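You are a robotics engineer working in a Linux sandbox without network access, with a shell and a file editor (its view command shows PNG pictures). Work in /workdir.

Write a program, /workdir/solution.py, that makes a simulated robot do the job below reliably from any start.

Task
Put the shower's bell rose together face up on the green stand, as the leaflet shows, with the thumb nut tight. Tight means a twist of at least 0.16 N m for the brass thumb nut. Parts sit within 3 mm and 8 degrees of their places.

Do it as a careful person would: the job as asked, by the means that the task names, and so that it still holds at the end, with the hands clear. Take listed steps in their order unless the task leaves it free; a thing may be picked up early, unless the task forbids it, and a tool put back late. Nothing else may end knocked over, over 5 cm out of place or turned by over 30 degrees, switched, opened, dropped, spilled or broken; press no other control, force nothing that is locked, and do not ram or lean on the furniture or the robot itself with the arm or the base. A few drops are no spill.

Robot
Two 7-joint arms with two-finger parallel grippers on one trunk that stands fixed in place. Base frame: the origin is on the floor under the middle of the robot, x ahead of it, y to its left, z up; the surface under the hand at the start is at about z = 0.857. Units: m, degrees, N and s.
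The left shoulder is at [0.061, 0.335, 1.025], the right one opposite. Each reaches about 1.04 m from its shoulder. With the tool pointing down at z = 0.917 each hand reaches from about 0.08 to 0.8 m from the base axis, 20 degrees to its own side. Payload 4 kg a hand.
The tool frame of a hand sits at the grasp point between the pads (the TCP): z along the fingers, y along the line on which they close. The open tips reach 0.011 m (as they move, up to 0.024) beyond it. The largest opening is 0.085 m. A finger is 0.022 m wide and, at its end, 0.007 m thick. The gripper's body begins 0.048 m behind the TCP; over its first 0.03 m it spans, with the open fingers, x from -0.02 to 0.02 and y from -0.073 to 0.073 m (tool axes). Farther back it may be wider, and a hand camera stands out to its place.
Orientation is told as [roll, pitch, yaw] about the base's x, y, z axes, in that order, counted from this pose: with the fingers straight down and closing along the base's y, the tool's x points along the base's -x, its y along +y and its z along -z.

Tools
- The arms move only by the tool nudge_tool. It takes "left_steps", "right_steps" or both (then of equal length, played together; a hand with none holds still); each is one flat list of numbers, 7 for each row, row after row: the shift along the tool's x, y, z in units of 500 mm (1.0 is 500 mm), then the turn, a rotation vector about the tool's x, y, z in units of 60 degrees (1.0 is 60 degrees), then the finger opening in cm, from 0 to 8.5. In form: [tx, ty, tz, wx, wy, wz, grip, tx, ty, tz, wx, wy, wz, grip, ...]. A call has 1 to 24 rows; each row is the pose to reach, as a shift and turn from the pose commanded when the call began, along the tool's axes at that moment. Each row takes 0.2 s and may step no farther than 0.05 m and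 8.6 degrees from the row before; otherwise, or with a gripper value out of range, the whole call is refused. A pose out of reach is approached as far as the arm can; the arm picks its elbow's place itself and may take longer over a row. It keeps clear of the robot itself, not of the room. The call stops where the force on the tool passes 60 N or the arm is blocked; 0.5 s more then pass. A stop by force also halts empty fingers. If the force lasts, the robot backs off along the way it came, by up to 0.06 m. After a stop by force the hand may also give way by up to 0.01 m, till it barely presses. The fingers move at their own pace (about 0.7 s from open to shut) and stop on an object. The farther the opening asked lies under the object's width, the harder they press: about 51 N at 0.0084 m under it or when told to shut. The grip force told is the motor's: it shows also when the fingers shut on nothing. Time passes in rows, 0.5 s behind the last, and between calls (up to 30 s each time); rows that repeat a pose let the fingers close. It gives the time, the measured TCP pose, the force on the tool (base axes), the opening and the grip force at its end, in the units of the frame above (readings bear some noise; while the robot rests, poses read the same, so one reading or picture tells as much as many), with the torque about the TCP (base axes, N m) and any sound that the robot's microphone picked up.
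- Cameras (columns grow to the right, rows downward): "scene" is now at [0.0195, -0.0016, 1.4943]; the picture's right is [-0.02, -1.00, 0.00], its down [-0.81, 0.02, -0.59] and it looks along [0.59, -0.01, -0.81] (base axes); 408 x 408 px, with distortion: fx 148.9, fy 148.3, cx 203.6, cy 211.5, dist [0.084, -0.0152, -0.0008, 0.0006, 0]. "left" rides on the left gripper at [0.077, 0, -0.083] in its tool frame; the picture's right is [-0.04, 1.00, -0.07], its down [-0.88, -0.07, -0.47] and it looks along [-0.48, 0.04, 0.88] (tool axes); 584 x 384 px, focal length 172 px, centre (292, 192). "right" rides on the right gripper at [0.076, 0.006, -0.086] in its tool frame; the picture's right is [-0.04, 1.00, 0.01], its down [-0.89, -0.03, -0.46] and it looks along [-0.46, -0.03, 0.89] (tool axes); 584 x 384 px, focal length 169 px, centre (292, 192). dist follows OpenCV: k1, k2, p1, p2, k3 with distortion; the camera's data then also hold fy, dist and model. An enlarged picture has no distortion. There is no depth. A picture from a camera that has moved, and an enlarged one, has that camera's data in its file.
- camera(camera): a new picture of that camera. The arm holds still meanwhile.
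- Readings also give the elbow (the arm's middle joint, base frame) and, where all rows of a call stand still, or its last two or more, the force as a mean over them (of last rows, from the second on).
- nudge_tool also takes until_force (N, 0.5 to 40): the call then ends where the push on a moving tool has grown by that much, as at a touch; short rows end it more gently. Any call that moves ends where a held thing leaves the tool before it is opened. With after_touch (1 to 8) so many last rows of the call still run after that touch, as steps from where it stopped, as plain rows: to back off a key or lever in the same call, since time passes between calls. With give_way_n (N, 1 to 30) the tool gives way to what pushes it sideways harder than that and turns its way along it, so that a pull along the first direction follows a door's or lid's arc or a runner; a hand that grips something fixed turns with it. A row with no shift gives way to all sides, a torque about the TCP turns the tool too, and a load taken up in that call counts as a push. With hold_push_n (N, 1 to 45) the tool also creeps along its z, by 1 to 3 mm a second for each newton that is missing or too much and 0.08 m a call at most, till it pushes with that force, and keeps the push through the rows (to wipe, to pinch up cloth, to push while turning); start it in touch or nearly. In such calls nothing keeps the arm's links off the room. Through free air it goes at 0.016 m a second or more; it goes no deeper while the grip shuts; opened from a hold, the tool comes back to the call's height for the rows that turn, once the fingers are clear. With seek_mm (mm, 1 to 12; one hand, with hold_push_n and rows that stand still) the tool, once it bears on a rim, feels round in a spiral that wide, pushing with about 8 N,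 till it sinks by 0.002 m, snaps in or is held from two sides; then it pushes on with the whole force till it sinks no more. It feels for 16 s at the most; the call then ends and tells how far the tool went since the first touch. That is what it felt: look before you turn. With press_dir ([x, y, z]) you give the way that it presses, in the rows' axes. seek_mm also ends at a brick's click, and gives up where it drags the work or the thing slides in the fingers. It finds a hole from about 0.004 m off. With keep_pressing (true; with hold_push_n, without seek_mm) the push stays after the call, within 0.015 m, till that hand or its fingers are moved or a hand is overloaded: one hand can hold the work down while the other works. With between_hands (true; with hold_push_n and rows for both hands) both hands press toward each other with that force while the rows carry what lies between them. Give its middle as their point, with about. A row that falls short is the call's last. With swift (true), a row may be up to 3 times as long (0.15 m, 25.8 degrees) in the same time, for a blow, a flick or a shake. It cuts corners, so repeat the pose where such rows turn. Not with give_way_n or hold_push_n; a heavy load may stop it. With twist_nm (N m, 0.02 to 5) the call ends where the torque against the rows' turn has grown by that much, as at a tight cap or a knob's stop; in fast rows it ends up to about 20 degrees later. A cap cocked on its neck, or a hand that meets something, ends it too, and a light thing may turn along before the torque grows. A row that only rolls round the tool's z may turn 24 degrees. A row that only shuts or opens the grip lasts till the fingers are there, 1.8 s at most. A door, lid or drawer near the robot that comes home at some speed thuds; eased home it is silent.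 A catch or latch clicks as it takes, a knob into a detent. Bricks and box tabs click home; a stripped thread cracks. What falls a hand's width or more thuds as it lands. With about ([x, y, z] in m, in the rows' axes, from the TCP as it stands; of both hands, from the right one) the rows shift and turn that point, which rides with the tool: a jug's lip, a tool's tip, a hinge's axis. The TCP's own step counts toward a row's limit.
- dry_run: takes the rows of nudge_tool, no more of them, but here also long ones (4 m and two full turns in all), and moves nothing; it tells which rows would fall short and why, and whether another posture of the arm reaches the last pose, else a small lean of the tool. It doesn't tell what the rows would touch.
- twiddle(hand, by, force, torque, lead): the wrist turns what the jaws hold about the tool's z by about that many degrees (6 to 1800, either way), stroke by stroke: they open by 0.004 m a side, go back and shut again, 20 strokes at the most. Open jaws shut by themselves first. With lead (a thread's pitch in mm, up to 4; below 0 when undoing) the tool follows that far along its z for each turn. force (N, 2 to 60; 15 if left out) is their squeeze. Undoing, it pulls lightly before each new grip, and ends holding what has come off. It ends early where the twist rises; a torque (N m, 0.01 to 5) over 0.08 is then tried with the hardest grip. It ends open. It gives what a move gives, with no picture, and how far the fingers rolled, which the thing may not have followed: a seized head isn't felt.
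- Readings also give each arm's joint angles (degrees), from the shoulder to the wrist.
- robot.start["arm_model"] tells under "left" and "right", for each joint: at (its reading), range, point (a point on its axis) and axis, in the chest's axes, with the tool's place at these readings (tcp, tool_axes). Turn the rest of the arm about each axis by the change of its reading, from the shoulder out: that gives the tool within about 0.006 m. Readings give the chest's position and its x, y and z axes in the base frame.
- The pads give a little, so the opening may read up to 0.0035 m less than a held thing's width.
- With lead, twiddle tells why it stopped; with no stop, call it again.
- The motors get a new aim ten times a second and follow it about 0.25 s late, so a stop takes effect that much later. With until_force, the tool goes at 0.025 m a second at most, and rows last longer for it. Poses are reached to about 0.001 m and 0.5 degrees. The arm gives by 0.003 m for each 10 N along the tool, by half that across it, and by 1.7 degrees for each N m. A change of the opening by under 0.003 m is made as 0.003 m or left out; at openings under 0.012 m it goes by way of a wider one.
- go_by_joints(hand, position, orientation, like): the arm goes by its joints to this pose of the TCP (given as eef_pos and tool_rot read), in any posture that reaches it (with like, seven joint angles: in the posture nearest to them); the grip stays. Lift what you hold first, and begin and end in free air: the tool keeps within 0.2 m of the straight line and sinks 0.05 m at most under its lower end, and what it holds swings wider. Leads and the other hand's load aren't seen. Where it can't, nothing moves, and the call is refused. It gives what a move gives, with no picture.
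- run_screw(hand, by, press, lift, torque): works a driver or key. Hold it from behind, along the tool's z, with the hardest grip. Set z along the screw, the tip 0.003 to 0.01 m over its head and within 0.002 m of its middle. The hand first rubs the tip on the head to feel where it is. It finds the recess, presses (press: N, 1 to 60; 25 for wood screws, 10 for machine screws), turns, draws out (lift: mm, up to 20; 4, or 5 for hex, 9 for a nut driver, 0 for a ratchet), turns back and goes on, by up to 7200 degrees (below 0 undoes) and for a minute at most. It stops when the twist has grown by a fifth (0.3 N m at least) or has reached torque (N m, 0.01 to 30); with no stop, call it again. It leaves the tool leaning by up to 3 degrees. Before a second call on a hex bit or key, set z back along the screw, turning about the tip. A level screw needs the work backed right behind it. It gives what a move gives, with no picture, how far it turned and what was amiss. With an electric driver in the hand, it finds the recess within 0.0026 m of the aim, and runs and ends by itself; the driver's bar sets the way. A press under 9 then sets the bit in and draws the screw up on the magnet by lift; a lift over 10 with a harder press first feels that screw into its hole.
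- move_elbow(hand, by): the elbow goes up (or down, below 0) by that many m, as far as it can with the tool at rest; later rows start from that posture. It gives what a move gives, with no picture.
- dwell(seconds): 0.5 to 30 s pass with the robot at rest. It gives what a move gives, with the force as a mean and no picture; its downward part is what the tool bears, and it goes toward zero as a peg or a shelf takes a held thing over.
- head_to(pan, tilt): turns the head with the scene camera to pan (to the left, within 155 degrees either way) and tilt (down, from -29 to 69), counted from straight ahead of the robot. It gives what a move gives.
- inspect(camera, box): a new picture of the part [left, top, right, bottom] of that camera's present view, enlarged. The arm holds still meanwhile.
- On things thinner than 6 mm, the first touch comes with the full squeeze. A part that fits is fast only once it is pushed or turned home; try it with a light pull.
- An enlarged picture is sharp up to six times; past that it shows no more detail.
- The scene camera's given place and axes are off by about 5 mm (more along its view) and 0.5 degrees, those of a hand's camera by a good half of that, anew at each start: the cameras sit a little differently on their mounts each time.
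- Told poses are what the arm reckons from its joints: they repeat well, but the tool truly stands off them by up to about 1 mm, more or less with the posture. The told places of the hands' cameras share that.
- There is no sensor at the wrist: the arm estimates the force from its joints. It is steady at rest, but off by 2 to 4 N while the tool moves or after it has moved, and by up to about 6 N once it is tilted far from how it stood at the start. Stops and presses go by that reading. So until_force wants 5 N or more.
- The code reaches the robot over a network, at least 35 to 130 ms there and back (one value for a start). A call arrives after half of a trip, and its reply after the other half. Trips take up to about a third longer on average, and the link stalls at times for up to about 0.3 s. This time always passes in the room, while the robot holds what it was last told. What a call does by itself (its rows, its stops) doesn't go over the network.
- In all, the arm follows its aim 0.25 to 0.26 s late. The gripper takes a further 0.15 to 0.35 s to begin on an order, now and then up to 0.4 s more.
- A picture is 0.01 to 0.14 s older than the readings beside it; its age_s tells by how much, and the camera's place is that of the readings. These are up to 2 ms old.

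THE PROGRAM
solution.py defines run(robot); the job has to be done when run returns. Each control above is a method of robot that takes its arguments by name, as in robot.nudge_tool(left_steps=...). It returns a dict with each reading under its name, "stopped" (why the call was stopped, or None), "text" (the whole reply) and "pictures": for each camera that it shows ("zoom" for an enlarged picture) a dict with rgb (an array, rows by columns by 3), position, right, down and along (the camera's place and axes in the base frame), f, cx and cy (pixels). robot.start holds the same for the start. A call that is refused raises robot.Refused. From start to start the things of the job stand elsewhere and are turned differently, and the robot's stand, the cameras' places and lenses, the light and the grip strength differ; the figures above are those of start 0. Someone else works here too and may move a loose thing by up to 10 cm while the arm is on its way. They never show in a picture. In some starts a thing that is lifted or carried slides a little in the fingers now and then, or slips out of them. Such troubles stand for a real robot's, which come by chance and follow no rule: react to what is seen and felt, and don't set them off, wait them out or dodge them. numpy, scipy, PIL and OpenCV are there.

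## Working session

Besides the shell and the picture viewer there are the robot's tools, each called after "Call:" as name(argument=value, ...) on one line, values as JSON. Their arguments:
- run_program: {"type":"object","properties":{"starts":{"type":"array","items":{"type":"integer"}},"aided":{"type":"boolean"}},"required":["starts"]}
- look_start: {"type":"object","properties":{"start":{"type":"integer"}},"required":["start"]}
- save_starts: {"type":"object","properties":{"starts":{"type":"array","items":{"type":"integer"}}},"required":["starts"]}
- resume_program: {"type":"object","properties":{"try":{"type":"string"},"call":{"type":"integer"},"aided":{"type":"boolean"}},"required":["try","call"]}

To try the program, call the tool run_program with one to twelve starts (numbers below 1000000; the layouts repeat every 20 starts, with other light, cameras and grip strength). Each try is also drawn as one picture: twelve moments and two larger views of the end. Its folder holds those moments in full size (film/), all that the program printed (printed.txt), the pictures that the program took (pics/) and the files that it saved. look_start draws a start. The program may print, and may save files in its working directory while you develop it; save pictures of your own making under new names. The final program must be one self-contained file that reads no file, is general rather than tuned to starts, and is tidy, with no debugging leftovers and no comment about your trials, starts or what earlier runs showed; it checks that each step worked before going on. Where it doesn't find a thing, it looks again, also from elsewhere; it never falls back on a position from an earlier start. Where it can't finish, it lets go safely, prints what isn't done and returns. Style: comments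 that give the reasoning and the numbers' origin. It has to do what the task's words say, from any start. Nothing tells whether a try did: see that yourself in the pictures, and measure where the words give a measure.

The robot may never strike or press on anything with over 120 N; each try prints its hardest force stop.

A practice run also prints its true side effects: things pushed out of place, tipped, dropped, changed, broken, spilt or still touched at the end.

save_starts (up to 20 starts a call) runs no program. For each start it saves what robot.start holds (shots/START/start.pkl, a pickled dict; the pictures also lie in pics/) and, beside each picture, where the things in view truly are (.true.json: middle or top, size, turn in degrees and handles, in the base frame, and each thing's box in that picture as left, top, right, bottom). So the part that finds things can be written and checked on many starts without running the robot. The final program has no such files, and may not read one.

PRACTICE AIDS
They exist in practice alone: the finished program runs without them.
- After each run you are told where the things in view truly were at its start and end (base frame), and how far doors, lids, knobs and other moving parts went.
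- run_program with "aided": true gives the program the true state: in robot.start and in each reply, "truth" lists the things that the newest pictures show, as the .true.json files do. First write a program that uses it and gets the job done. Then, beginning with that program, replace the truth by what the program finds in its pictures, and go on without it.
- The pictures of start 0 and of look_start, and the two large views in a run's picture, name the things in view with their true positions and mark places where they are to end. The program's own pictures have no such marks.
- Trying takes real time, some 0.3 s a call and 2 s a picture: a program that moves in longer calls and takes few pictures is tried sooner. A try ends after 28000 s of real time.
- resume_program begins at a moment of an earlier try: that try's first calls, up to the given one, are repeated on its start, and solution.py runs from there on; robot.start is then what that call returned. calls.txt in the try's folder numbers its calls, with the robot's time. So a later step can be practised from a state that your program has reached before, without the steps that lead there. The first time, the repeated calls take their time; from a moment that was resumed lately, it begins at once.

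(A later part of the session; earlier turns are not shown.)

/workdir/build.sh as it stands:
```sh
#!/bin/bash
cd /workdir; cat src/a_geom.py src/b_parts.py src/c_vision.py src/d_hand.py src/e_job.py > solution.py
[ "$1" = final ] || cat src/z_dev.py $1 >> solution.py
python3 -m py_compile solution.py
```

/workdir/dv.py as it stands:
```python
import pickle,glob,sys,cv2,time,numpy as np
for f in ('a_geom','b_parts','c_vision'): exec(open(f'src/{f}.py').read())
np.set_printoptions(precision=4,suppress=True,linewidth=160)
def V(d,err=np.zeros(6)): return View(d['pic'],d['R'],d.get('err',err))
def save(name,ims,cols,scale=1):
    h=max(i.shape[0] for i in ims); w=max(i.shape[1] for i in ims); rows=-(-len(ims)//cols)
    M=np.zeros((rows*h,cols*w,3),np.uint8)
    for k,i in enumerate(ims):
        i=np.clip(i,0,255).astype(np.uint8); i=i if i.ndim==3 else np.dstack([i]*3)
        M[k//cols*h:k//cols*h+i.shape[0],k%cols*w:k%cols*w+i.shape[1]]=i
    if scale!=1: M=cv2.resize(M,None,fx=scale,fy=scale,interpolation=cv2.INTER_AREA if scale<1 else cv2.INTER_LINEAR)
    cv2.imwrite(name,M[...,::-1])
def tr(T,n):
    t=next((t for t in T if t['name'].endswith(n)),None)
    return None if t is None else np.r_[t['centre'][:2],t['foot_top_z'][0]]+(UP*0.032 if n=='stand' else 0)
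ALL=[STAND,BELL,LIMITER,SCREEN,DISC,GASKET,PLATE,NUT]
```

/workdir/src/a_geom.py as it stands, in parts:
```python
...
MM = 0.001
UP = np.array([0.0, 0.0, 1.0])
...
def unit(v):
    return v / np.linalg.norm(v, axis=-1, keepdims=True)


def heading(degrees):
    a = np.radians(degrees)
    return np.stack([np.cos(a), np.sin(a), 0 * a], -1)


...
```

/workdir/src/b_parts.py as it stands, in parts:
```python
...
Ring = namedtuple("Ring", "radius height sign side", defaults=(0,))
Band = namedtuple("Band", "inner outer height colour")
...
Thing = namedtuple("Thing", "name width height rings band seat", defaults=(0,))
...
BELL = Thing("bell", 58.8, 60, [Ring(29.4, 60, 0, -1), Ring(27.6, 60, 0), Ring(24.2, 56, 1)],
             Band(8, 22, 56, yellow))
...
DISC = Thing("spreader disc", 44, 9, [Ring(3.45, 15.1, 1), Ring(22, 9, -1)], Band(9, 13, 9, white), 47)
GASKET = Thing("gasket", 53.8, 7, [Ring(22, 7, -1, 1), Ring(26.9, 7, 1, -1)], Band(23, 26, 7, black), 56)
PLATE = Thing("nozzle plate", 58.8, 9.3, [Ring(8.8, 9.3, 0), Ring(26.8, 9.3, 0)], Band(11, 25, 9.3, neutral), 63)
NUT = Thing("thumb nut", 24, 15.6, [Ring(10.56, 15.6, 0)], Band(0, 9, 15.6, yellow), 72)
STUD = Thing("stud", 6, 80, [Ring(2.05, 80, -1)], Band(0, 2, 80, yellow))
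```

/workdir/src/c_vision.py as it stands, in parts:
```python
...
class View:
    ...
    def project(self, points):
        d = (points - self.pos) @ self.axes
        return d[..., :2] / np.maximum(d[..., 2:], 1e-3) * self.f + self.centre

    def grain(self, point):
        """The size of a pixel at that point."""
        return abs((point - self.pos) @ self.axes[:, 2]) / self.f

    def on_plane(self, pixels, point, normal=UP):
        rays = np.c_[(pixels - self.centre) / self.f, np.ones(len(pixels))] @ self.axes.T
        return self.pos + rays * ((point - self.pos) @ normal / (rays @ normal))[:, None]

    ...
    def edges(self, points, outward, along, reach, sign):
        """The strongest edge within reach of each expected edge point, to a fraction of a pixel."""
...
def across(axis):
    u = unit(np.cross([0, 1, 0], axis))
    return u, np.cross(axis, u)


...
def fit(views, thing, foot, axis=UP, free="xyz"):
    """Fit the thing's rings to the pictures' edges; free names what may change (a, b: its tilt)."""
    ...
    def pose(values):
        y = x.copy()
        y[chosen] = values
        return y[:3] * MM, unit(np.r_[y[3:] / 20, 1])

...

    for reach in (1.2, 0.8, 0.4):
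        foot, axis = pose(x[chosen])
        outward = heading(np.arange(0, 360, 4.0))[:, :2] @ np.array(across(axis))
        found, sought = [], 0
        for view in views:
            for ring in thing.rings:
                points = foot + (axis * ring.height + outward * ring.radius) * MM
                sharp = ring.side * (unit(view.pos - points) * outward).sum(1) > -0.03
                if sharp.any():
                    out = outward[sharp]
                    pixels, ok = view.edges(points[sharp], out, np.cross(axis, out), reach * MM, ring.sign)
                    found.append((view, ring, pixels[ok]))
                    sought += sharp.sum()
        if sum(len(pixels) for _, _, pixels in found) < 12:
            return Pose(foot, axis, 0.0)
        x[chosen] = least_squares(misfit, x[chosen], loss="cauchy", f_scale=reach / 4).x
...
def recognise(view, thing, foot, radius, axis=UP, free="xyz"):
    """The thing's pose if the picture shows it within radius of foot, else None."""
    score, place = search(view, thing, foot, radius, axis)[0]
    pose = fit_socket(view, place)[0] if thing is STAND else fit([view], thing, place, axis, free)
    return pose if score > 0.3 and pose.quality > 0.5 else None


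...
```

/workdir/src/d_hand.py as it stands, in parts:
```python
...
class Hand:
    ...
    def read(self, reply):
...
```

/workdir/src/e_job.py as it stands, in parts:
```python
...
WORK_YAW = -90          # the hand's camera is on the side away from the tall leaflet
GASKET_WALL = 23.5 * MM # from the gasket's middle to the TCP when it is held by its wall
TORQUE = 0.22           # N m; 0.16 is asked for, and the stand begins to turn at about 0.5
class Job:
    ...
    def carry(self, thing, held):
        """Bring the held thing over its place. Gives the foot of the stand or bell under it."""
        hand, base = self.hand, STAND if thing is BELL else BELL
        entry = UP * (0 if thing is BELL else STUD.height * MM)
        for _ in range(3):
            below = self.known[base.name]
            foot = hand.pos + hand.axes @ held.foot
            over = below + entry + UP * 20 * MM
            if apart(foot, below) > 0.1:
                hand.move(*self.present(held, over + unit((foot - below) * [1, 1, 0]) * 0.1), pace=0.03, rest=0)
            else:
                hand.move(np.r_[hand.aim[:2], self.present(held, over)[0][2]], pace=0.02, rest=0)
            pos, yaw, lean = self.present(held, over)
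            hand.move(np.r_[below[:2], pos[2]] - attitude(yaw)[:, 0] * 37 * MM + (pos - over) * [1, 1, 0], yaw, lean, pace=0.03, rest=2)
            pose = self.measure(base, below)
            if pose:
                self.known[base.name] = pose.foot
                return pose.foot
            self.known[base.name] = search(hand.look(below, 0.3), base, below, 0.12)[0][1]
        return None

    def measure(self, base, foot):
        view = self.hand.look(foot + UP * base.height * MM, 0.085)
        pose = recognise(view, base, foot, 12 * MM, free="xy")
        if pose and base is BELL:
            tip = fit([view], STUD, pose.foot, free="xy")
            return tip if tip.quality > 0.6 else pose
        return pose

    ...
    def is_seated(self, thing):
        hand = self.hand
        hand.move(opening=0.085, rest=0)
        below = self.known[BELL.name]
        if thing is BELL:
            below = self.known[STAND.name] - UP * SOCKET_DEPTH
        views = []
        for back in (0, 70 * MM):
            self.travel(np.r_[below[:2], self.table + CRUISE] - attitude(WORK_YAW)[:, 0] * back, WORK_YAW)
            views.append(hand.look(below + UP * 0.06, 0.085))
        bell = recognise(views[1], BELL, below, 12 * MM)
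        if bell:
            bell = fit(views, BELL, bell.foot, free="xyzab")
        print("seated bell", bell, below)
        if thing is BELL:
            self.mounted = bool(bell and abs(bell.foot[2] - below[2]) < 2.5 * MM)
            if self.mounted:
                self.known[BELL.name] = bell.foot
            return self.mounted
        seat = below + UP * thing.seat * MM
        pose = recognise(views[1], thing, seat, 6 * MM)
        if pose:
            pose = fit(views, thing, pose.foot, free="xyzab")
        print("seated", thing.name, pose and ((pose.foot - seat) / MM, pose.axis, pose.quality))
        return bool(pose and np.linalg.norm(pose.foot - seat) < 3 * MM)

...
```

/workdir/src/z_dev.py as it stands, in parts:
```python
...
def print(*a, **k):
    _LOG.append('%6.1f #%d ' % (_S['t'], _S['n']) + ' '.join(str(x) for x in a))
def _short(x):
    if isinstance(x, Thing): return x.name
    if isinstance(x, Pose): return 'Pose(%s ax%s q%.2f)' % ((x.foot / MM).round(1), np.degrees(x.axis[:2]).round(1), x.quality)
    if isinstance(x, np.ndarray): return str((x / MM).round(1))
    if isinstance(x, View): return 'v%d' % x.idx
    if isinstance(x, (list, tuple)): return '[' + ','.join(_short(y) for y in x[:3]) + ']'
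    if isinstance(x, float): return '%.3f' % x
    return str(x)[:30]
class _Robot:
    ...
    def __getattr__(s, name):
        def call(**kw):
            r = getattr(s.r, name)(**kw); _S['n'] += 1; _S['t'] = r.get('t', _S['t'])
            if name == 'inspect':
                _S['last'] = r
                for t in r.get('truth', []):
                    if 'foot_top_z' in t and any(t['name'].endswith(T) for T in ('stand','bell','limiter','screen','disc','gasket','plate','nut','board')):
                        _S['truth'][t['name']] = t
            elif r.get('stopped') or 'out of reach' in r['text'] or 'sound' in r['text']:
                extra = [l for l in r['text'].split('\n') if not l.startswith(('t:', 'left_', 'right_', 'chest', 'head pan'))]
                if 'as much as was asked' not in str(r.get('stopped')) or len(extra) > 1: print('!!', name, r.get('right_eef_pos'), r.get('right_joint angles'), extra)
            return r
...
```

Call:
run_program(starts=[45], aided=true)

```text
start 45: the program ran to its end; ended at 233 s after 197 calls; force stops 0; side effects: none; picture: runs/018_start45/film.png
truly, at the start (base frame, m): green holding stand middle [0.357, -0.354, 0.885], turned 83.0 degrees; chrome bell middle [0.351, -0.212, 0.915], turned -70.0 degrees; green flow limiter middle [0.265, -0.225, 0.88], turned -46.0 degrees; yellow grit screen middle [0.271, -0.067, 0.879], turned -128.0 degrees; white spreader disc middle [0.284, -0.006, 0.882], turned 170.0 degrees; black rubber gasket middle [0.345, -0.042, 0.878], turned 180.0 degrees; grey nozzle plate middle [0.327, -0.116, 0.879], turned 10.0 degrees; brass thumb nut middle [0.269, -0.165, 0.883], turned 59.0 degrees; empty bulb box middle [0.596, 0.071, 0.947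], turned -103.0 degrees; comb middle [0.508, -0.047, 0.872], turned 90.0 degrees; mini shower gel bottle flip top middle [0.473, -0.377, 0.943], turned to -0.0 degrees (shut 0.0, open 150.0); mini shower gel bottle flip top middle [0.468, -0.426, 0.943], turned to -0.0 degrees (shut 0.0, open 150.0); mini shower gel bottle flip top middle [0.466, -0.476, 0.943], turned to -0.0 degrees (shut 0.0, open 150.0); mini shower gel bottle middle [0.474, -0.377, 0.903], turned -94.0 degrees; nail brush middle [0.521, -0.2, 0.884], turned 63.0 degrees; blue parts board middle [0.318, -0.119, 0.875], turned -94.0 degrees
truly, at the end (base frame, m): green holding stand middle [0.357, -0.354, 0.885], turned 83.0 degrees; chrome bell middle [0.357, -0.354, 0.929], turned -100.0 degrees; green flow limiter middle [0.357, -0.354, 0.922], turned -43.0 degrees; yellow grit screen middle [0.357, -0.353, 0.931], turned -125.0 degrees; white spreader disc middle [0.357, -0.353, 0.943], turned 165.0 degrees; black rubber gasket middle [0.345, -0.042, 0.878], turned 180.0 degrees; grey nozzle plate middle [0.327, -0.116, 0.879], turned 10.0 degrees; brass thumb nut middle [0.269, -0.165, 0.883], turned 59.0 degrees; blue parts board middle [0.318, -0.119, 0.875], turned -94.0 degrees; comb middle [0.508, -0.047, 0.872], turned 90.0 degrees; nail brush middle [0.521, -0.2, 0.884], turned 63.0 degrees; empty bulb box middle [0.596, 0.071, 0.947], turned -103.0 degrees; empty soap pack middle [0.508, -0.306, 0.89], turned -74.0 degrees; left top bench drawer middle [0.417, -0.172, 0.696], slid to 0.0 (shut 0.0, open 0.4); mini shower gel bottle flip top middle [0.473, -0.377, 0.943], turned to -0.0 degrees (shut 0.0, open 150.0); mini shower gel bottle middle [0.474, -0.377, 0.903], turned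 -94.0 degrees
truly, parts that move: mini shower gel bottle flip top turns from 0 (shut) to 150 (open) degrees: -0 at the start, -0 to -0 on the way, -0 at the end; mini shower gel bottle flip top turns from 0 (shut) to 150 (open) degrees: -0 at the start, -0 to -0 on the way, -0 at the end; mini shower gel bottle flip top turns from 0 (shut) to 150 (open) degrees: -0 at the start, -0 to -0 on the way, -0 at the end; mini shower gel bottle flip top turns from 0 (shut) to 150 (open) degrees: -0 at the start, -0 to -0 on the way, -0 at the end; left top bench drawer slides from 0 (shut) to 400 (open) mm: 0 at the start, 0 to 0 on the way, 0 at the end
 233.4 #197 Not done: the gasket is not in place
```

```bash
cd /workdir && grep -v 'search\|>> ' runs/018_start45/log.txt | sed 's/^ *//; s/  */ /g' | cut -c1-170 | head -120
```

```text
28.2 #10 << fit_socket [Pose([ 361.2 -359.3 899.3] ax[0. 0.] q1.00),22.406,[[24.660,[[320524.5 205008.7]
[319360.1 201174.6]
[318079.6 197349.9]
[316790.4 193499.7]
[315525.4 189612.9]
[314272.9 185692.9]
[312966.3 181761.3]
[311823.8 177746.8]
[310480.6 173767.4]
[309152.4 169753. ]
[302956.2 163870.7]
[298940.1 163063.3]
[294900.5 162344.3]
[290898.6 161423.7]
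[286884.5 160538.2]
[282864.9 159655.1]
[278845.5 158747.9]
[274802. 157931.7]
[270766.3 157055.6]
[266708.2 156261.7]
[258855.2 159104.5]
[256309.7 162344.1]
[253781.9 165567.8]
[251273. 168776.7]
[248880.4 172047.5]
[246353.5 175183.8]
[243940.3 178380.5]
[241520.2 181543.2]
[239058.8 184645. ]
[236685. 187787.6]
[235489.6 195810.9]
[237107.2 199606.4]
[238559.2 203437.8]
[240011.5 207240. ]
[241548.8 210979.8]
[243123.3 214676.4]
[244545.2 218404.9]
[245962.8 222107.2]
[247499.7 225734.7]
[248958. 229365.7]
[254901.2 234435.5]
[258677.4 235218.5]
[262422. 236138. ]
[266207.1 236833.5]
[270000. 237469. ]
[273767. 238212.6]
[277495.1 239129.7]
[281259.9 239841.9]
[285034.9 240481.9]
[288782.9 241235.8]
[295995.6 238865. ]
[298451.6 236009.4]
[301001. 233209. ]
[303556.8 230387.1]
[305970.3 227412.4]
[308580. 224582.9]
[311154.8 221694.6]
[313700.6 218752.8]
[316278.9 215811.2]
[318892.3 212872. ]]],[40.230,[[346751.2 208034.2]
[344973.4 201801.1]
[343176.1 195499.9]
[341123.1 189200.5]
[339295.8 182756.6]
[337309.4 176282.8]
[335309.6 169734. ]
[333330.1 163098.7]
[331175.4 156434.3]
[329251.7 149617.2]
[319345.6 140209.1]
[312691.8 138728.3]
[306007.8 137324.6]
[299310.9 135918.2]
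[292639.7 134329.8]
[285901.8 132986.8]
[279204.3 131393.7]
[272416. 130158.1]
[265694.4 128548.9]
[258888.1 127269.2]
[246542.1 131924.8]
[242308.9 137411.7]
[238077.7 142817.9]
[233956.2 148225.7]
[229918.6 153617. ]
[225870. 158921.1]
[221923.5 164224.5]
[217971.2 169446.9]
[214051.6 174618.3]
[210126.4 179710.8]
[208767.3 192770.4]
[211321.3 199067.1]
[213941.3 205257. ]
[216503.5 211392.7]
[219027. 217467.6]
[221550.8 223466.8]
[224021.9 229413.5]
[226439.5 235309.1]
[228932.1 241101.4]
[231255. 246893.3]
[241000.4 254641.9]
[247068. 255801.4]
[253084.6 257164.1]
[259118.5 258383.8]
[265147.6 259571.8]
[271186. 260657.9]
[277198.7 261819.5]
[283168.1 263146.4]
[289159.5 264306.2]
[295128.9 265523.6]
[306559.3 261753.3]
[310637.9 257373.5]
[314677.1 252888.1]
[318728.2 248342.9]
[322845.2 243786. ]
[327029.7 239217.9]
[331199.1 234562.7]
[335412.6 229873.1]
[339767.6 225236.8]
[344051.6 220459.4]]]]] 
28.2 #10 << find stand Pose([ 361.2 -359.3 899.3] ax[0. 0.] q1.00) gap 85.3
```

```bash
cd /workdir && python3 - <<'EOF'
s=open('src/z_dev.py').read()
s=s.replace("if isinstance(x, np.ndarray): return str((x / MM).round(1))","if isinstance(x, np.ndarray): return str((x / MM).round(1)) if x.size < 8 else 'arr'").replace("for y in x[:3])","for y in x[:2])")
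open('src/z_dev.py','w').write(s)
EOF
cat > lg.sh <<'EOF'
#!/bin/bash
# lg.sh run [grep-v pattern]
grep -a '^ *[0-9.]* #' runs/$1/log.txt | grep -v "${2:-search\|>> }" | sed 's/^ *//; s/  */ /g; s/\[ /[/g; s/Pose//g' | cut -c1-${3:-150}
EOF
chmod +x lg.sh; ./lg.sh 018_start45 'search\|>> \|fit_socket\|<< in_hand\|<< measure\|<< carry\|<< find' | head -90
```

```text
47.1 #25 << fit_camera [([358.1 -353.4 898.7] ax[0. 0.] q1.00),[4.9 -2.3 0. 4.5 3.3 -1.1]] 
54.6 #28 !! nudge_tool [0.3595, -0.3535, 0.925] [31.2, 9.4, 41.2, 123.7, -8.2, 49.2, 105.2] ["right joints allow a turn about the tool's z of: [360.0,
55.8 #29 !! nudge_tool [0.3597, -0.3535, 0.925] [31.2, 9.4, 41.1, 123.7, -8.1, 49.1, 105.2] ["right joints allow a turn about the tool's z of: [360.0,
55.8 #29 calib (foot=array([0.3581, -0.3534, 0.8987]), axis=array([0., 0., 1.]), quality=1.0) [0.0049 -0.0023 -0.0025 0.0045 0.0033 -0.0011] 0.0104651
57.3 #30 << calibrate None gap 27.2
60.3 #32 << note_places None gap 85.3
66.0 #35 fit [v11] bell xyz ([351.7 -211.5 875.9] ax[0. 0.] q0.94) TRUE [351, -212] z[875, 955] yaw-70 tilt0
68.4 #39 fit [v12,v13] bell xyz ([351.7 -211.4 875.9] ax[0. 0.] q0.98) TRUE [351, -212] z[875, 955] yaw-70 tilt0
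77.2 #45 fit [v14] bell xyzab ([352.5 -211.2 900.9] ax[0. -0.] q0.91) TRUE [352, -212] z[900, 980] yaw-70 tilt0
77.2 #45 fit [v14] bell xyz ([352.5 -211.2 900.8] ax[-0. 0.] q0.91) TRUE [352, -212] z[900, 980] yaw-70 tilt0
77.2 #45 << pick bell ([-0.4 0.3 67.8] ax[0.2 -0. ] q0.91) gap 58.4
82.7 #51 fit [v16] bell xyzab ([357.8 -353.1 904.8] ax[0.1 -0. ] q0.87) TRUE [357, -354] z[904, 984] yaw-70 tilt0
82.7 #51 fit [v16] bell xyz ([357.9 -353.3 904.8] ax[-0. 0.1] q0.88) TRUE [357, -354] z[904, 984] yaw-70 tilt0
86.5 #53 twist -120 0.9
89.5 #55 << put bell True gap 71.3
94.1 #60 fit [v18] bell xyz ([358.1 -353.6 889.7] ax[0. 0.] q1.00) TRUE [357, -354] z[889, 969] yaw-100 tilt0
94.1 #60 fit [v17,v18] bell xyzab ([357.5 -354. 889.4] ax[0.5 0.4] q0.80) TRUE [357, -354] z[889, 969] yaw-100 tilt0
94.1 #60 seated bell (foot=array([0.3575, -0.354 , 0.8894]), axis=array([0.0085, 0.0078, 0.9999]), quality=0.8027613412228797) [0.3582 -0.3535 0.8898]
94.1 #60 << is_seated bell True gap 85.3
97.4 #63 fit [v19] flow limiter xyz ([265.1 -225.3 875.2] ax[0. 0.] q1.00) TRUE [265, -225] z[875, 885] yaw-46 tilt0
97.4 #64 grasp (np.float64(9.0), np.int64(-90), array([0., 0., 0.]))
100.1 #68 fit [v21,v22] flow limiter xyz ([265.2 -225.2 875.2] ax[0. 0.] q0.50) TRUE [314, -171] z[875, 885] yaw-46 tilt0
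101.6 #69 << pick flow limiter None gap 85.3
103.9 #72 fit [v23] flow limiter xyz ([273. -218.7 875.2] ax[0. 0.] q0.00) TRUE [314, -171] z[875, 885] yaw-46 tilt0
105.7 #75 fit [v25] flow limiter xyz ([314. -170.6 875.2] ax[0. 0.] q1.00) TRUE [314, -171] z[875, 885] yaw-46 tilt0
105.7 #76 grasp (np.float64(8.00000037997961), np.int64(-90), array([0., 0., 0.]))
108.4 #80 fit [v27,v28] flow limiter xyz ([314.1 -170.7 874.9] ax[0. 0.] q1.00) TRUE [314, -171] z[875, 885] yaw-46 tilt0
117.3 #86 fit [v29] flow limiter xyzab ([313.8 -170.6 900.4] ax[-0. 0.6] q0.97) TRUE [314, -171] z[900, 910] yaw-46 tilt0
117.3 #86 fit [v29] flow limiter xyz ([313.9 -170.2 900.8] ax[-0. -0.1] q1.00) TRUE [314, -171] z[900, 910] yaw-46 tilt0
117.3 #86 << pick flow limiter ([-0.1 -0.2 25.6] ax[0.2 -0.2] q1.00) gap 20.4
121.2 #89 fit [v30] bell xy ([358.1 -353.6 889.4] ax[0. 0.] q0.82) TRUE [357, -354] z[889, 969] yaw-100 tilt0
121.2 #89 fit [v30] stud xy ([357.5 -353.8 889.4] ax[0. 0.] q0.43) TRUE [357, -354] z[889, 969] yaw-100 tilt0
123.4 #92 fit [v31] flow limiter xyzab ([358.2 -353.2 972.9] ax[-0. 0.6] q0.96) TRUE [358, -354] z[972, 982] yaw-46 tilt0
123.4 #92 fit [v31] flow limiter xyz ([358.2 -352.9 973.2] ax[0. 0.] q0.99) TRUE [358, -354] z[972, 982] yaw-46 tilt0
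126.8 #93 depth 0.02068812754639593 -0.00063936294798983
129.5 #95 << put flow limiter True gap 25.2
133.7 #100 fit [v33] bell xyz ([358.1 -353.6 889.7] ax[0. 0.] q1.00) TRUE [357, -354] z[889, 969] yaw-100 tilt0
133.7 #100 fit [v32,v33] bell xyzab ([358. -354. 889.5] ax[0.1 0.4] q0.96) TRUE [357, -354] z[889, 969] yaw-100 tilt0
133.7 #100 seated bell (foot=array([0.358 , -0.354 , 0.8895]), axis=array([0.001 , 0.0078, 1. ]), quality=0.9645669291338582) [0.3581 -0.3536 0.8894]
133.7 #100 fit [v33] flow limiter xyz ([357.6 -354.1 916.9] ax[0. 0.] q0.73) TRUE [357, -354] z[917, 927] yaw-43 tilt0
133.7 #100 fit [v32,v33] flow limiter xyzab ([357.5 -354.2 917.1] ax[-0.2 0.6] q0.76) TRUE [357, -354] z[917, 927] yaw-43 tilt0
133.7 #100 seated flow limiter (array([-0.5568, -0.5775, -0.3556]), array([-0.0032, 0.0104, 0.9999]), 0.7592592592592593)
133.7 #100 << is_seated flow limiter True gap 85.3
137.8 #103 fit [v34] grit screen xyz ([271.5 -66.4 875.3] ax[0. 0.] q1.00) TRUE [271, -67] z[875, 884] yaw-128 tilt0
137.8 #104 grasp (np.float64(9.0), np.int64(-90), array([0., 0., 0.]))
140.6 #108 fit [v36,v37] grit screen xyz ([271.5 -66.5 874.4] ax[0. 0.] q1.00) TRUE [271, -67] z[875, 884] yaw-128 tilt0
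149.8 #115 fit [v38] grit screen xyzab ([271.9 -66.2 900. ] ax[0.1 -0. ] q0.77) TRUE [272, -67] z[900, 909] yaw-127 tilt0
149.8 #115 fit [v38] grit screen xyz ([272. -66.1 900.1] ax[-0.1 -0.1] q0.77) TRUE [272, -67] z[900, 909] yaw-127 tilt0
149.8 #115 << pick grit screen ([0.5 0.1 24.3] ax[0.2 -0.3] q0.77) gap 29.5
154.4 #118 fit [v39] bell xy ([357.9 -353.6 889.4] ax[0. 0.] q0.91) TRUE [357, -354] z[889, 969] yaw-100 tilt0
154.4 #118 fit [v39] stud xy ([357.8 -354.1 889.4] ax[0. 0.] q0.30) TRUE [357, -354] z[889, 969] yaw-100 tilt0
157.6 #122 fit [v40] grit screen xyzab ([358.2 -354.4 974.1] ax[0.3 0.1] q0.91) TRUE [357, -355] z[973, 983] yaw-127 tilt0
157.6 #122 fit [v40] grit screen xyz ([358.2 -354.4 974.1] ax[0.2 -0. ] q0.91) TRUE [357, -355] z[973, 983] yaw-127 tilt0
160.8 #123 depth 0.018595984843316704 0.00046397038534340407
163.7 #125 << put grit screen True gap 34.4
167.9 #130 fit [v42] bell xyz ([358. -353.7 889.8] ax[0. 0.] q1.00) TRUE [357, -354] z[889, 969] yaw-100 tilt0
167.9 #130 fit [v41,v42] bell xyzab ([358. -354.2 889.5] ax[-0.1 0.6] q0.88) TRUE [357, -354] z[889, 969] yaw-100 tilt0
167.9 #130 seated bell (foot=array([0.358 , -0.3542, 0.8895]), axis=array([-0.0011, 0.0102, 0.9999]), quality=0.8818897637795275) [0.3579 -0.3536 0.88
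167.9 #130 fit [v42] grit screen xyz ([358.6 -353.4 927.3] ax[0. 0.] q0.88) TRUE [358, -353] z[927, 936] yaw-125 tilt0
167.9 #130 fit [v41,v42] grit screen xyzab ([358.5 -353.5 926.7] ax[0. 0.9] q0.86) TRUE [358, -353] z[927, 936] yaw-125 tilt0
167.9 #130 seated grit screen (array([0.6467, 0.089 , -0.6726]), array([0.0005, 0.0155, 0.9999]), 0.8611111111111112)
167.9 #130 << is_seated grit screen True gap 85.3
172.2 #133 fit [v43] spreader disc xyz ([284.6 -5.3 875.6] ax[0. 0.] q1.00) TRUE [284, -6] z[875, 890] yaw170 tilt0
172.2 #134 grasp (np.float64(8.95), np.int64(-85), array([0., 0., 0.]))
174.9 #138 fit [v45,v46] spreader disc xyz ([284.7 -5.3 875. ] ax[0. 0.] q1.00) TRUE [284, -6] z[875, 890] yaw170 tilt0
185.5 #146 fit [v47] spreader disc xyzab ([284.8 -5.2 900.6] ax[-0. -0.2] q0.93) TRUE [284, -6] z[900, 915] yaw170 tilt0
185.5 #146 fit [v47] spreader disc xyz ([284.8 -5.5 900.4] ax[-0. 0.] q0.93) TRUE [284, -6] z[900, 915] yaw170 tilt0
185.5 #146 << pick spreader disc ([-0.2 0.1 23.6] ax[0.1 0.1] q0.93) gap 44.0
190.4 #149 fit [v48] bell xy ([358.2 -353.7 889.4] ax[0. 0.] q0.78) TRUE [357, -354] z[889, 969] yaw-100 tilt0
190.4 #149 fit [v48] stud xy ([359.3 -354.1 889.4] ax[0. 0.] q0.34) TRUE [357, -354] z[889, 969] yaw-100 tilt0
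193.6 #153 fit [v49] spreader disc xyzab ([357.6 -353.9 974. ] ax[0.1 -0.5] q0.91) TRUE [357, -354] z[973, 988] yaw164 tilt0
193.6 #153 fit [v49] spreader disc xyz ([357.6 -354.2 973.7] ax[0.2 -0.2] q0.92) TRUE [357, -354] z[973, 988] yaw164 tilt0
197.0 #154 depth 0.020279881826045676 -0.00011936294798986502
199.7 #156 << put spreader disc True gap 48.9
203.9 #161 fit [v51] bell xyz ([358. -354. 889.9] ax[0. 0.] q0.99) TRUE [357, -354] z[889, 969] yaw-100 tilt0
203.9 #161 fit [v50,v51] bell xyzab ([357.9 -354.5 889.2] ax[0.1 0.7] q0.74) TRUE [357, -354] z[889, 969] yaw-100 tilt0
203.9 #161 seated bell (foot=array([0.3579, -0.3545, 0.8892]), axis=array([0.0009, 0.0118, 0.9999]), quality=0.7440944881889764) [0.3582 -0.3537 0.889
203.9 #161 fit [v51] spreader disc xyz ([357.9 -353.7 936.7] ax[0. 0.] q0.82) TRUE [357, -353] z[936, 951] yaw165 tilt0
203.9 #161 fit [v50,v51] spreader disc xyzab ([357.8 -353.7 935.7] ax[0.2 0.5] q0.74) TRUE [357, -353] z[936, 951] yaw165 tilt0
203.9 #161 seated spreader disc (array([-0.4103, 0.0294, -0.728 ]), array([0.0037, 0.0085, 1. ]), 0.7388888888888889)
203.9 #161 << is_seated spreader disc True gap 85.3
207.9 #164 fit [v52] gasket xyz ([345.1 -40.7 877.9] ax[0. 0.] q0.72) TRUE [345, -42] z[875, 882] yaw180 tilt0
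207.9 #165 grasp (np.float64(9.0), np.int64(-90), array([-0.0235, -0. , -0. ]))
210.8 #169 fit [v54,v55] gasket xyz ([344.9 -40.8 876.4] ax[0. 0.] q0.47) TRUE [345, -42] z[875, 882] yaw180 tilt0
212.6 #170 << pick gasket None gap 85.3
215.0 #173 fit [v56] gasket xyz ([345.3 -40.7 878.1] ax[0. 0.] q0.77) TRUE [345, -42] z[875, 882] yaw180 tilt0
215.0 #174 grasp (np.float64(9.0), np.int64(-90), array([-0.0235, -0. , -0. ]))
217.9 #178 fit [v58,v59] gasket xyz ([345.1 -40.8 876. ] ax[0. 0.] q0.47) TRUE [345, -42] z[875, 882] yaw180 tilt0
219.4 #179 << pick gasket None gap 85.3
221.9 #182 fit [v60] gasket xyz ([345.3 -40.7 878. ] ax[0. 0.] q0.72) TRUE [345, -42] z[875, 882] yaw180 tilt0
```

```bash
cd /workdir && cat >> dv.py <<'EOF'
def load(run):
    D=pickle.load(open(glob.glob(f'runs/{run}*/D.pkl')[0],'rb'))
    for d in D:
        if d['pic']['rgb'].ndim<3: d['pic']['rgb']=cv2.imdecode(d['pic']['rgb'],1)
    return D
def crop(d,k=1.0,gamma=1.0,size=384,rings=None):
    v=V(d); im=255*(v.rgb/255)**gamma; c=v.project(np.array(d['point'])); h=min(192,d['size']/v.grain(np.array(d['point']))/2*k)
    s=size/2/h; M=np.array([[s,0,size/2-s*c[0]],[0,s,size/2-s*c[1]]]); im=cv2.warpAffine(im,M,(size,size),flags=cv2.INTER_CUBIC)
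    for (T,foot,axis) in rings or []:
        for r in T.rings:
            out=heading(np.arange(0,360,10.))[:,:2]@np.array(across(axis))
            for p in v.project(foot+(axis*r.height+out*r.radius)*MM): cv2.circle(im,tuple(np.rint(M@np.r_[p,1]).astype(int).tolist()),1,(255,0,0),-1)
    return im
def show(run,idx,cols=4,**k):
    D=load(run); save('pics/m.png',[crop(D[i],**k) for i in idx],cols)
EOF
python3 -c "
from dv import *
D=load('018_start45')
ims=[crop(D[i],gamma=0.6,size=440) for i in (54,55,30,39,48,50,51,33)]
save('pics/m.png',ims,4)
foot=np.array([0.3452,-0.0411,0.8753])
for i in (54,55):
    v=V(D[i]); out=heading(np.arange(0,360,15.))
    for r,sg in ((22,-1),(26.9,1)):
        c=foot+UP*7*MM; px,ok=v.edges(c+out*r*MM,out,np.cross(UP,out),1.2*MM,sg)
        print(i,r,np.where(ok,np.linalg.norm(v.on_plane(px,c)-c,axis=1)/MM-r,9).round(1))
    print('facing',(unit(v.pos-foot)@out.T).round(1))
"
```

```text
54 22 [-0.1  0.1  0.2  0.2  0.1  0.1  0.2  0.2  0.3  0.4  0.3  0.1 -0.1 -0.3 -0.6  9.   9.  -1.2 -1.2 -1.1 -1.  -0.8 -0.6 -0.4]
54 26.9 [ 1.1  0.7  9.   0.   0.8  0.1  0.2  0.1  0.1 -0.  -0.   0.1  0.3  0.3  0.5  0.6  0.5  0.5  0.6  0.5  0.3  0.2  0.1 -0.1]
facing [ 0.   0.1  0.1  0.2  0.2  0.2  0.2  0.2  0.2  0.1  0.1  0.  -0.  -0.1 -0.1 -0.2 -0.2 -0.2 -0.2 -0.2 -0.2 -0.1 -0.1 -0. ]
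55 22 [ 9.  -0.9  0.   0.2  0.1  0.1  0.2  0.3  0.4  0.5  0.6 -0.9  0.5 -0.4  9.   9.   9.   9.   9.   9.   9.   9.   9.   9. ]
55 26.9 [-0.1  1.   9.   0.2  1.   9.   9.   9.   9.   9.   9.   0.6  0.4  0.4  0.5  0.7  0.6  0.6  0.6  0.5  0.3  0.3  0.1 -0. ]
facing [-0.1  0.   0.1  0.3  0.4  0.4  0.5  0.5  0.5  0.4  0.3  0.2  0.1 -0.  -0.1 -0.3 -0.4 -0.4 -0.5 -0.5 -0.5 -0.4 -0.3 -0.2]
```

View /workdir/pics/m.png

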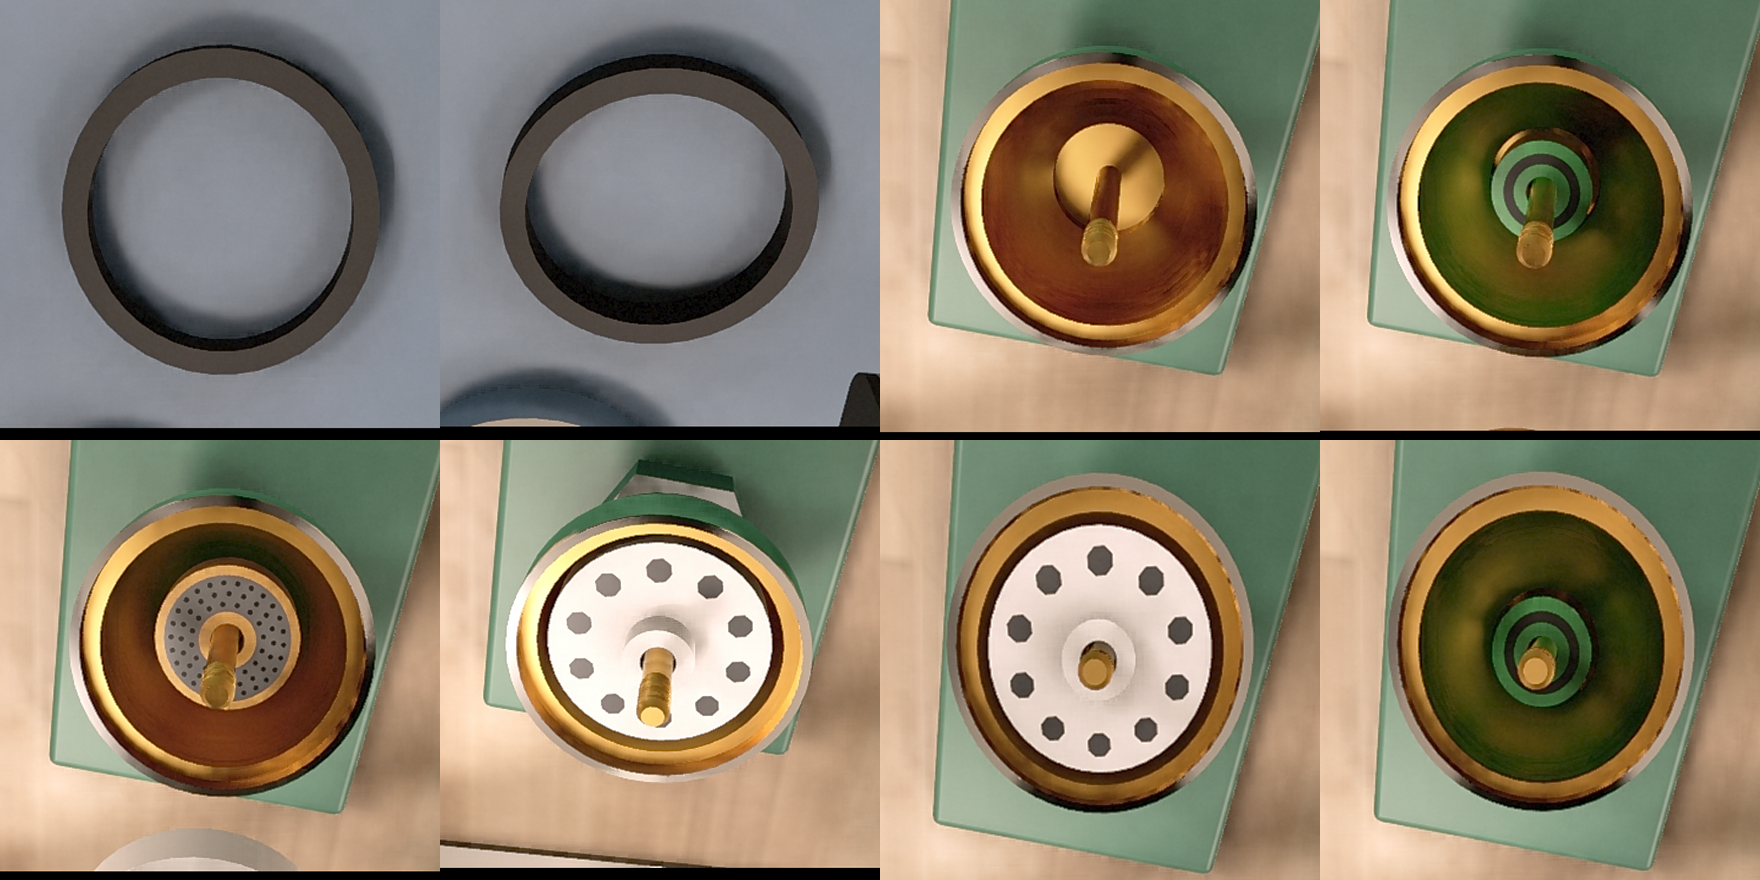

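```bash
cd /workdir && python3 -c "
from dv import *
D=load('018_start45')
for pair in ((54,55),(58,59)):
    foot=np.array([0.3452,-0.0408,0.8753]); E=[]
    for i in pair:
        v=V(D[i]); out=heading(np.arange(0,360,3.))
        for k,(r,sg,side) in enumerate(((22.2,-1,1),(27.2,1,-1))):
            c=foot+UP*7*MM; P=c+out*r*MM; m=side*(unit(v.pos-P)*out).sum(1)>0.0
            px,ok=v.edges(P[m],out[m],np.cross(UP,out[m]),0.8*MM,sg); E.append((v,k,px[ok])); print(i,k,m.sum(),ok.sum())
    f=lambda x: np.concatenate([np.linalg.norm(v.on_plane(px,x[:3]*MM)/MM-x[:3],axis=1)-x[3+k] for v,k,px in E])
    x=least_squares(f,np.r_[foot/MM+UP*7,22,27],loss='cauchy',f_scale=0.1).x; print(x,np.median(abs(f(x))))
"
python3 - <<'EOF'
s=open('/workdir/src/b_parts.py').read()
s=s.replace('53.8, 7, [Ring(22, 7, -1, 1), Ring(26.9, 7, 1, -1)]','54.4, 7, [Ring(22.2, 7, -1, 1), Ring(27.2, 7, 1, -1)]')
s=s.replace('STUD = Thing("stud", 6, 80, [Ring(2.05, 80, -1)], Band(0, 2, 80, yellow))\n','STUD = 80 * MM          # the tip of the bell\'s stud over its foot\n')
open('/workdir/src/b_parts.py','w').write(s)
s=open('/workdir/src/c_vision.py').read()
s=s.replace("sharp = ring.side * (unit(view.pos - points) * outward).sum(1) > -0.03","sharp = ring.side * ((view.pos - points) * outward).sum(1) >= 0")
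open('/workdir/src/c_vision.py','w').write(s)
s=open('/workdir/src/e_job.py').read()
s=s.replace("STUD.height * MM","STUD").replace('''        pose = recognise(view, base, foot, 12 * MM, free="xy")
        if pose and base is BELL:
            tip = fit([view], STUD, pose.foot, free="xy")
            return tip if tip.quality > 0.6 else pose
        return pose''','''        return recognise(view, base, foot, 12 * MM, free="xy")''').replace("GASKET_WALL = 23.5","GASKET_WALL = 24.5")
s=s.replace('''print("seated bell", bell, below)''','pass').replace('''print("seated", thing.name, pose and ((pose.foot - seat) / MM, pose.axis, pose.quality))''','''print("seated", thing.name, pose and ((pose.foot - seat) / MM).round(1))''')
open('/workdir/src/e_job.py','w').write(s)
s=open('/workdir/src/z_dev.py').read()
s=s.replace("'chest', 'head pan'))","'chest', 'head pan', 'right joints', 'left joints'))")
open('/workdir/src/z_dev.py','w').write(s)
EOF
./build.sh
```

```text
54 0 41 41
54 1 84 77
55 0 50 46
55 1 72 67
[344.9773 -41.5494 882.364   22.6469  26.9614] 0.026632937365153708
58 0 41 41
58 1 85 74
59 0 50 45
59 1 72 67
[345.1734 -41.6516 881.7879  22.6755  27.0463] 0.02052971715783869
```

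Call:
run_program(starts=[33,38], aided=true)

```text
start 33: the program ran to its end; ended at 265 s after 227 calls; force stops 0; side effects: rose gasket is still touched; picture: runs/019_start33/film.png
truly, at the start (base frame, m): green holding stand middle [0.438, -0.231, 0.885], turned -174.0 degrees; chrome bell middle [0.488, -0.072, 0.915], turned -122.0 degrees; green flow limiter middle [0.382, -0.084, 0.88], turned 106.0 degrees; yellow grit screen middle [0.402, 0.072, 0.879], turned 152.0 degrees; white spreader disc middle [0.425, 0.116, 0.882], turned 17.0 degrees; black rubber gasket middle [0.494, 0.096, 0.878], turned 111.0 degrees; grey nozzle plate middle [0.488, 0.013, 0.879], turned 53.0 degrees; brass thumb nut middle [0.393, -0.018, 0.882], turned -130.0 degrees; blue parts board middle [0.461, 0.023, 0.875], turned -98.0 degrees; comb middle [0.619, 0.064, 0.872], turned 94.0 degrees; mini shower gel bottle flip top middle [0.605, -0.267, 0.943], turned to -0.0 degrees (shut 0.0, open 150.0); empty bulb box middle [0.699, 0.187, 0.947], turned -99.0 degrees; mini shower gel bottle flip top middle [0.602, -0.316, 0.943], turned to -0.0 degrees (shut 0.0, open 150.0); mini shower gel bottle flip top middle [0.604, -0.366, 0.943], turned to -0.0 degrees (shut 0.0, open 150.0); nail brush middle [0.624, -0.085, 0.884], turned 60.0 degrees; mini shower gel bottle middle [0.605, -0.267, 0.903], turned -90.0 degrees
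truly, at the end (base frame, m): green holding stand middle [0.438, -0.231, 0.885], turned -174.0 degrees; chrome bell middle [0.438, -0.232, 0.929], turned -115.0 degrees; green flow limiter middle [0.438, -0.232, 0.922], turned 28.0 degrees; yellow grit screen middle [0.438, -0.232, 0.931], turned -133.0 degrees; white spreader disc middle [0.437, -0.231, 0.943], turned -31.0 degrees; black rubber gasket middle [0.44, -0.269, 0.991], turned 113.0 degrees; grey nozzle plate middle [0.488, 0.013, 0.879], turned 53.0 degrees; brass thumb nut middle [0.393, -0.018, 0.882], turned -130.0 degrees; mini shower gel bottle flip top middle [0.605, -0.267, 0.943], turned to -0.0 degrees (shut 0.0, open 150.0); mini shower gel bottle flip top middle [0.602, -0.316, 0.943], turned to -0.0 degrees (shut 0.0, open 150.0); mini shower gel bottle middle [0.605, -0.267, 0.903], turned -90.0 degrees; mini shower gel bottle middle [0.603, -0.316, 0.903], turned -90.0 degrees; mini shower gel bottle flip top middle [0.604, -0.366, 0.943], turned to -0.0 degrees (shut 0.0, open 150.0); mini shower gel bottle middle [0.605, -0.366, 0.903], turned -90.0 degrees; empty soap pack middle [0.635, -0.194, 0.89], turned -70.0 degrees; boxed guest soap middle [0.603, -0.442, 0.877], turned -93.0 degrees
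truly, parts that move: mini shower gel bottle flip top turns from 0 (shut) to 150 (open) degrees: -0 at the start, -0 to -0 on the way, -0 at the end; mini shower gel bottle flip top turns from 0 (shut) to 150 (open) degrees: -0 at the start, -0 to -0 on the way, -0 at the end; mini shower gel bottle flip top turns from 0 (shut) to 150 (open) degrees: -0 at the start, -0 to -0 on the way, -0 at the end; left top bench drawer slides from 0 (shut) to 400 (open) mm: 0 at the start, 0 to 0 on the way, 0 at the end; mini shower gel bottle flip top turns from 0 (shut) to 150 (open) degrees: -0 at the start, -0 to -0 on the way, -0 at the end
 264.4 #227 Not done: lost the stand

start 38: the program ran to its end; ended at 214 s after 174 calls; force stops 0; side effects: rose screen is still touched; picture: runs/019_start38/film.png
truly, at the start (base frame, m): green holding stand middle [0.463, -0.169, 0.878], turned 3.0 degrees; chrome bell middle [0.47, 0.0, 0.908], turned 6.0 degrees; green flow limiter middle [0.36, -0.017, 0.873], turned -7.0 degrees; yellow grit screen middle [0.368, 0.1, 0.873], turned 5.0 degrees; white spreader disc middle [0.4, 0.19, 0.876], turned -44.0 degrees; black rubber gasket middle [0.462, 0.099, 0.872], turned -91.0 degrees; grey nozzle plate middle [0.479, 0.188, 0.873], turned 12.0 degrees; brass thumb nut middle [0.388, 0.031, 0.876], turned 152.0 degrees; mini shower gel bottle flip top middle [0.611, -0.216, 0.937], turned to -0.0 degrees (shut 0.0, open 150.0); mini shower gel bottle flip top middle [0.612, -0.265, 0.937], turned to -0.0 degrees (shut 0.0, open 150.0); mini shower gel bottle flip top middle [0.616, -0.315, 0.937], turned to -0.0 degrees (shut 0.0, open 150.0); blue parts board middle [0.429, 0.089, 0.868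], turned -89.0 degrees; mini shower gel bottle middle [0.612, -0.216, 0.897], turned -87.0 degrees; mini shower gel bottle middle [0.612, -0.265, 0.897], turned -87.0 degrees; mini shower gel bottle middle [0.617, -0.315, 0.897], turned -87.0 degrees; empty soap pack middle [0.637, -0.141, 0.884], turned -67.0 degrees
truly, at the end (base frame, m): green holding stand middle [0.463, -0.169, 0.878], turned 3.0 degrees; chrome bell middle [0.463, -0.169, 0.922], turned 0.0 degrees; green flow limiter middle [0.462, -0.169, 0.915], turned 107.0 degrees; yellow grit screen middle [0.368, 0.099, 0.981], turned 9.0 degrees; white spreader disc middle [0.4, 0.19, 0.876], turned -44.0 degrees; black rubber gasket middle [0.462, 0.099, 0.872], turned -91.0 degrees; grey nozzle plate middle [0.479, 0.188, 0.873], turned 12.0 degrees; brass thumb nut middle [0.388, 0.031, 0.876], turned 152.0 degrees; blue parts board middle [0.429, 0.089, 0.868], turned -89.0 degrees; nail brush middle [0.601, -0.045, 0.877], turned 88.0 degrees; comb middle [0.671, 0.111, 0.865], turned 111.0 degrees; empty bulb box middle [0.68, 0.243, 0.94], turned -96.0 degrees; left top bench drawer middle [0.531, -0.019, 0.69], slid to 0.0 (shut 0.0, open 0.4); empty soap pack middle [0.637, -0.141, 0.884], turned -67.0 degrees; mini shower gel bottle flip top middle [0.611, -0.216, 0.937], turned to -0.0 degrees (shut 0.0, open 150.0); mini shower gel bottle middle [0.612, -0.216, 0.897], turned -87.0 degrees
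truly, parts that move: mini shower gel bottle flip top turns from 0 (shut) to 150 (open) degrees: -0 at the start, -0 to -0 on the way, -0 at the end; mini shower gel bottle flip top turns from 0 (shut) to 150 (open) degrees: -0 at the start, -0 to -0 on the way, -0 at the end; mini shower gel bottle flip top turns from 0 (shut) to 150 (open) degrees: -0 at the start, -0 to -0 on the way, -0 at the end; left top bench drawer slides from 0 (shut) to 400 (open) mm: 0 at the start, 0 to 0 on the way, 0 at the end; mini shower gel bottle flip top turns from 0 (shut) to 150 (open) degrees: -0 at the start, -0 to -0 on the way, -0 at the end
 213.6 #174 Not done: the grit screen is not in place
```

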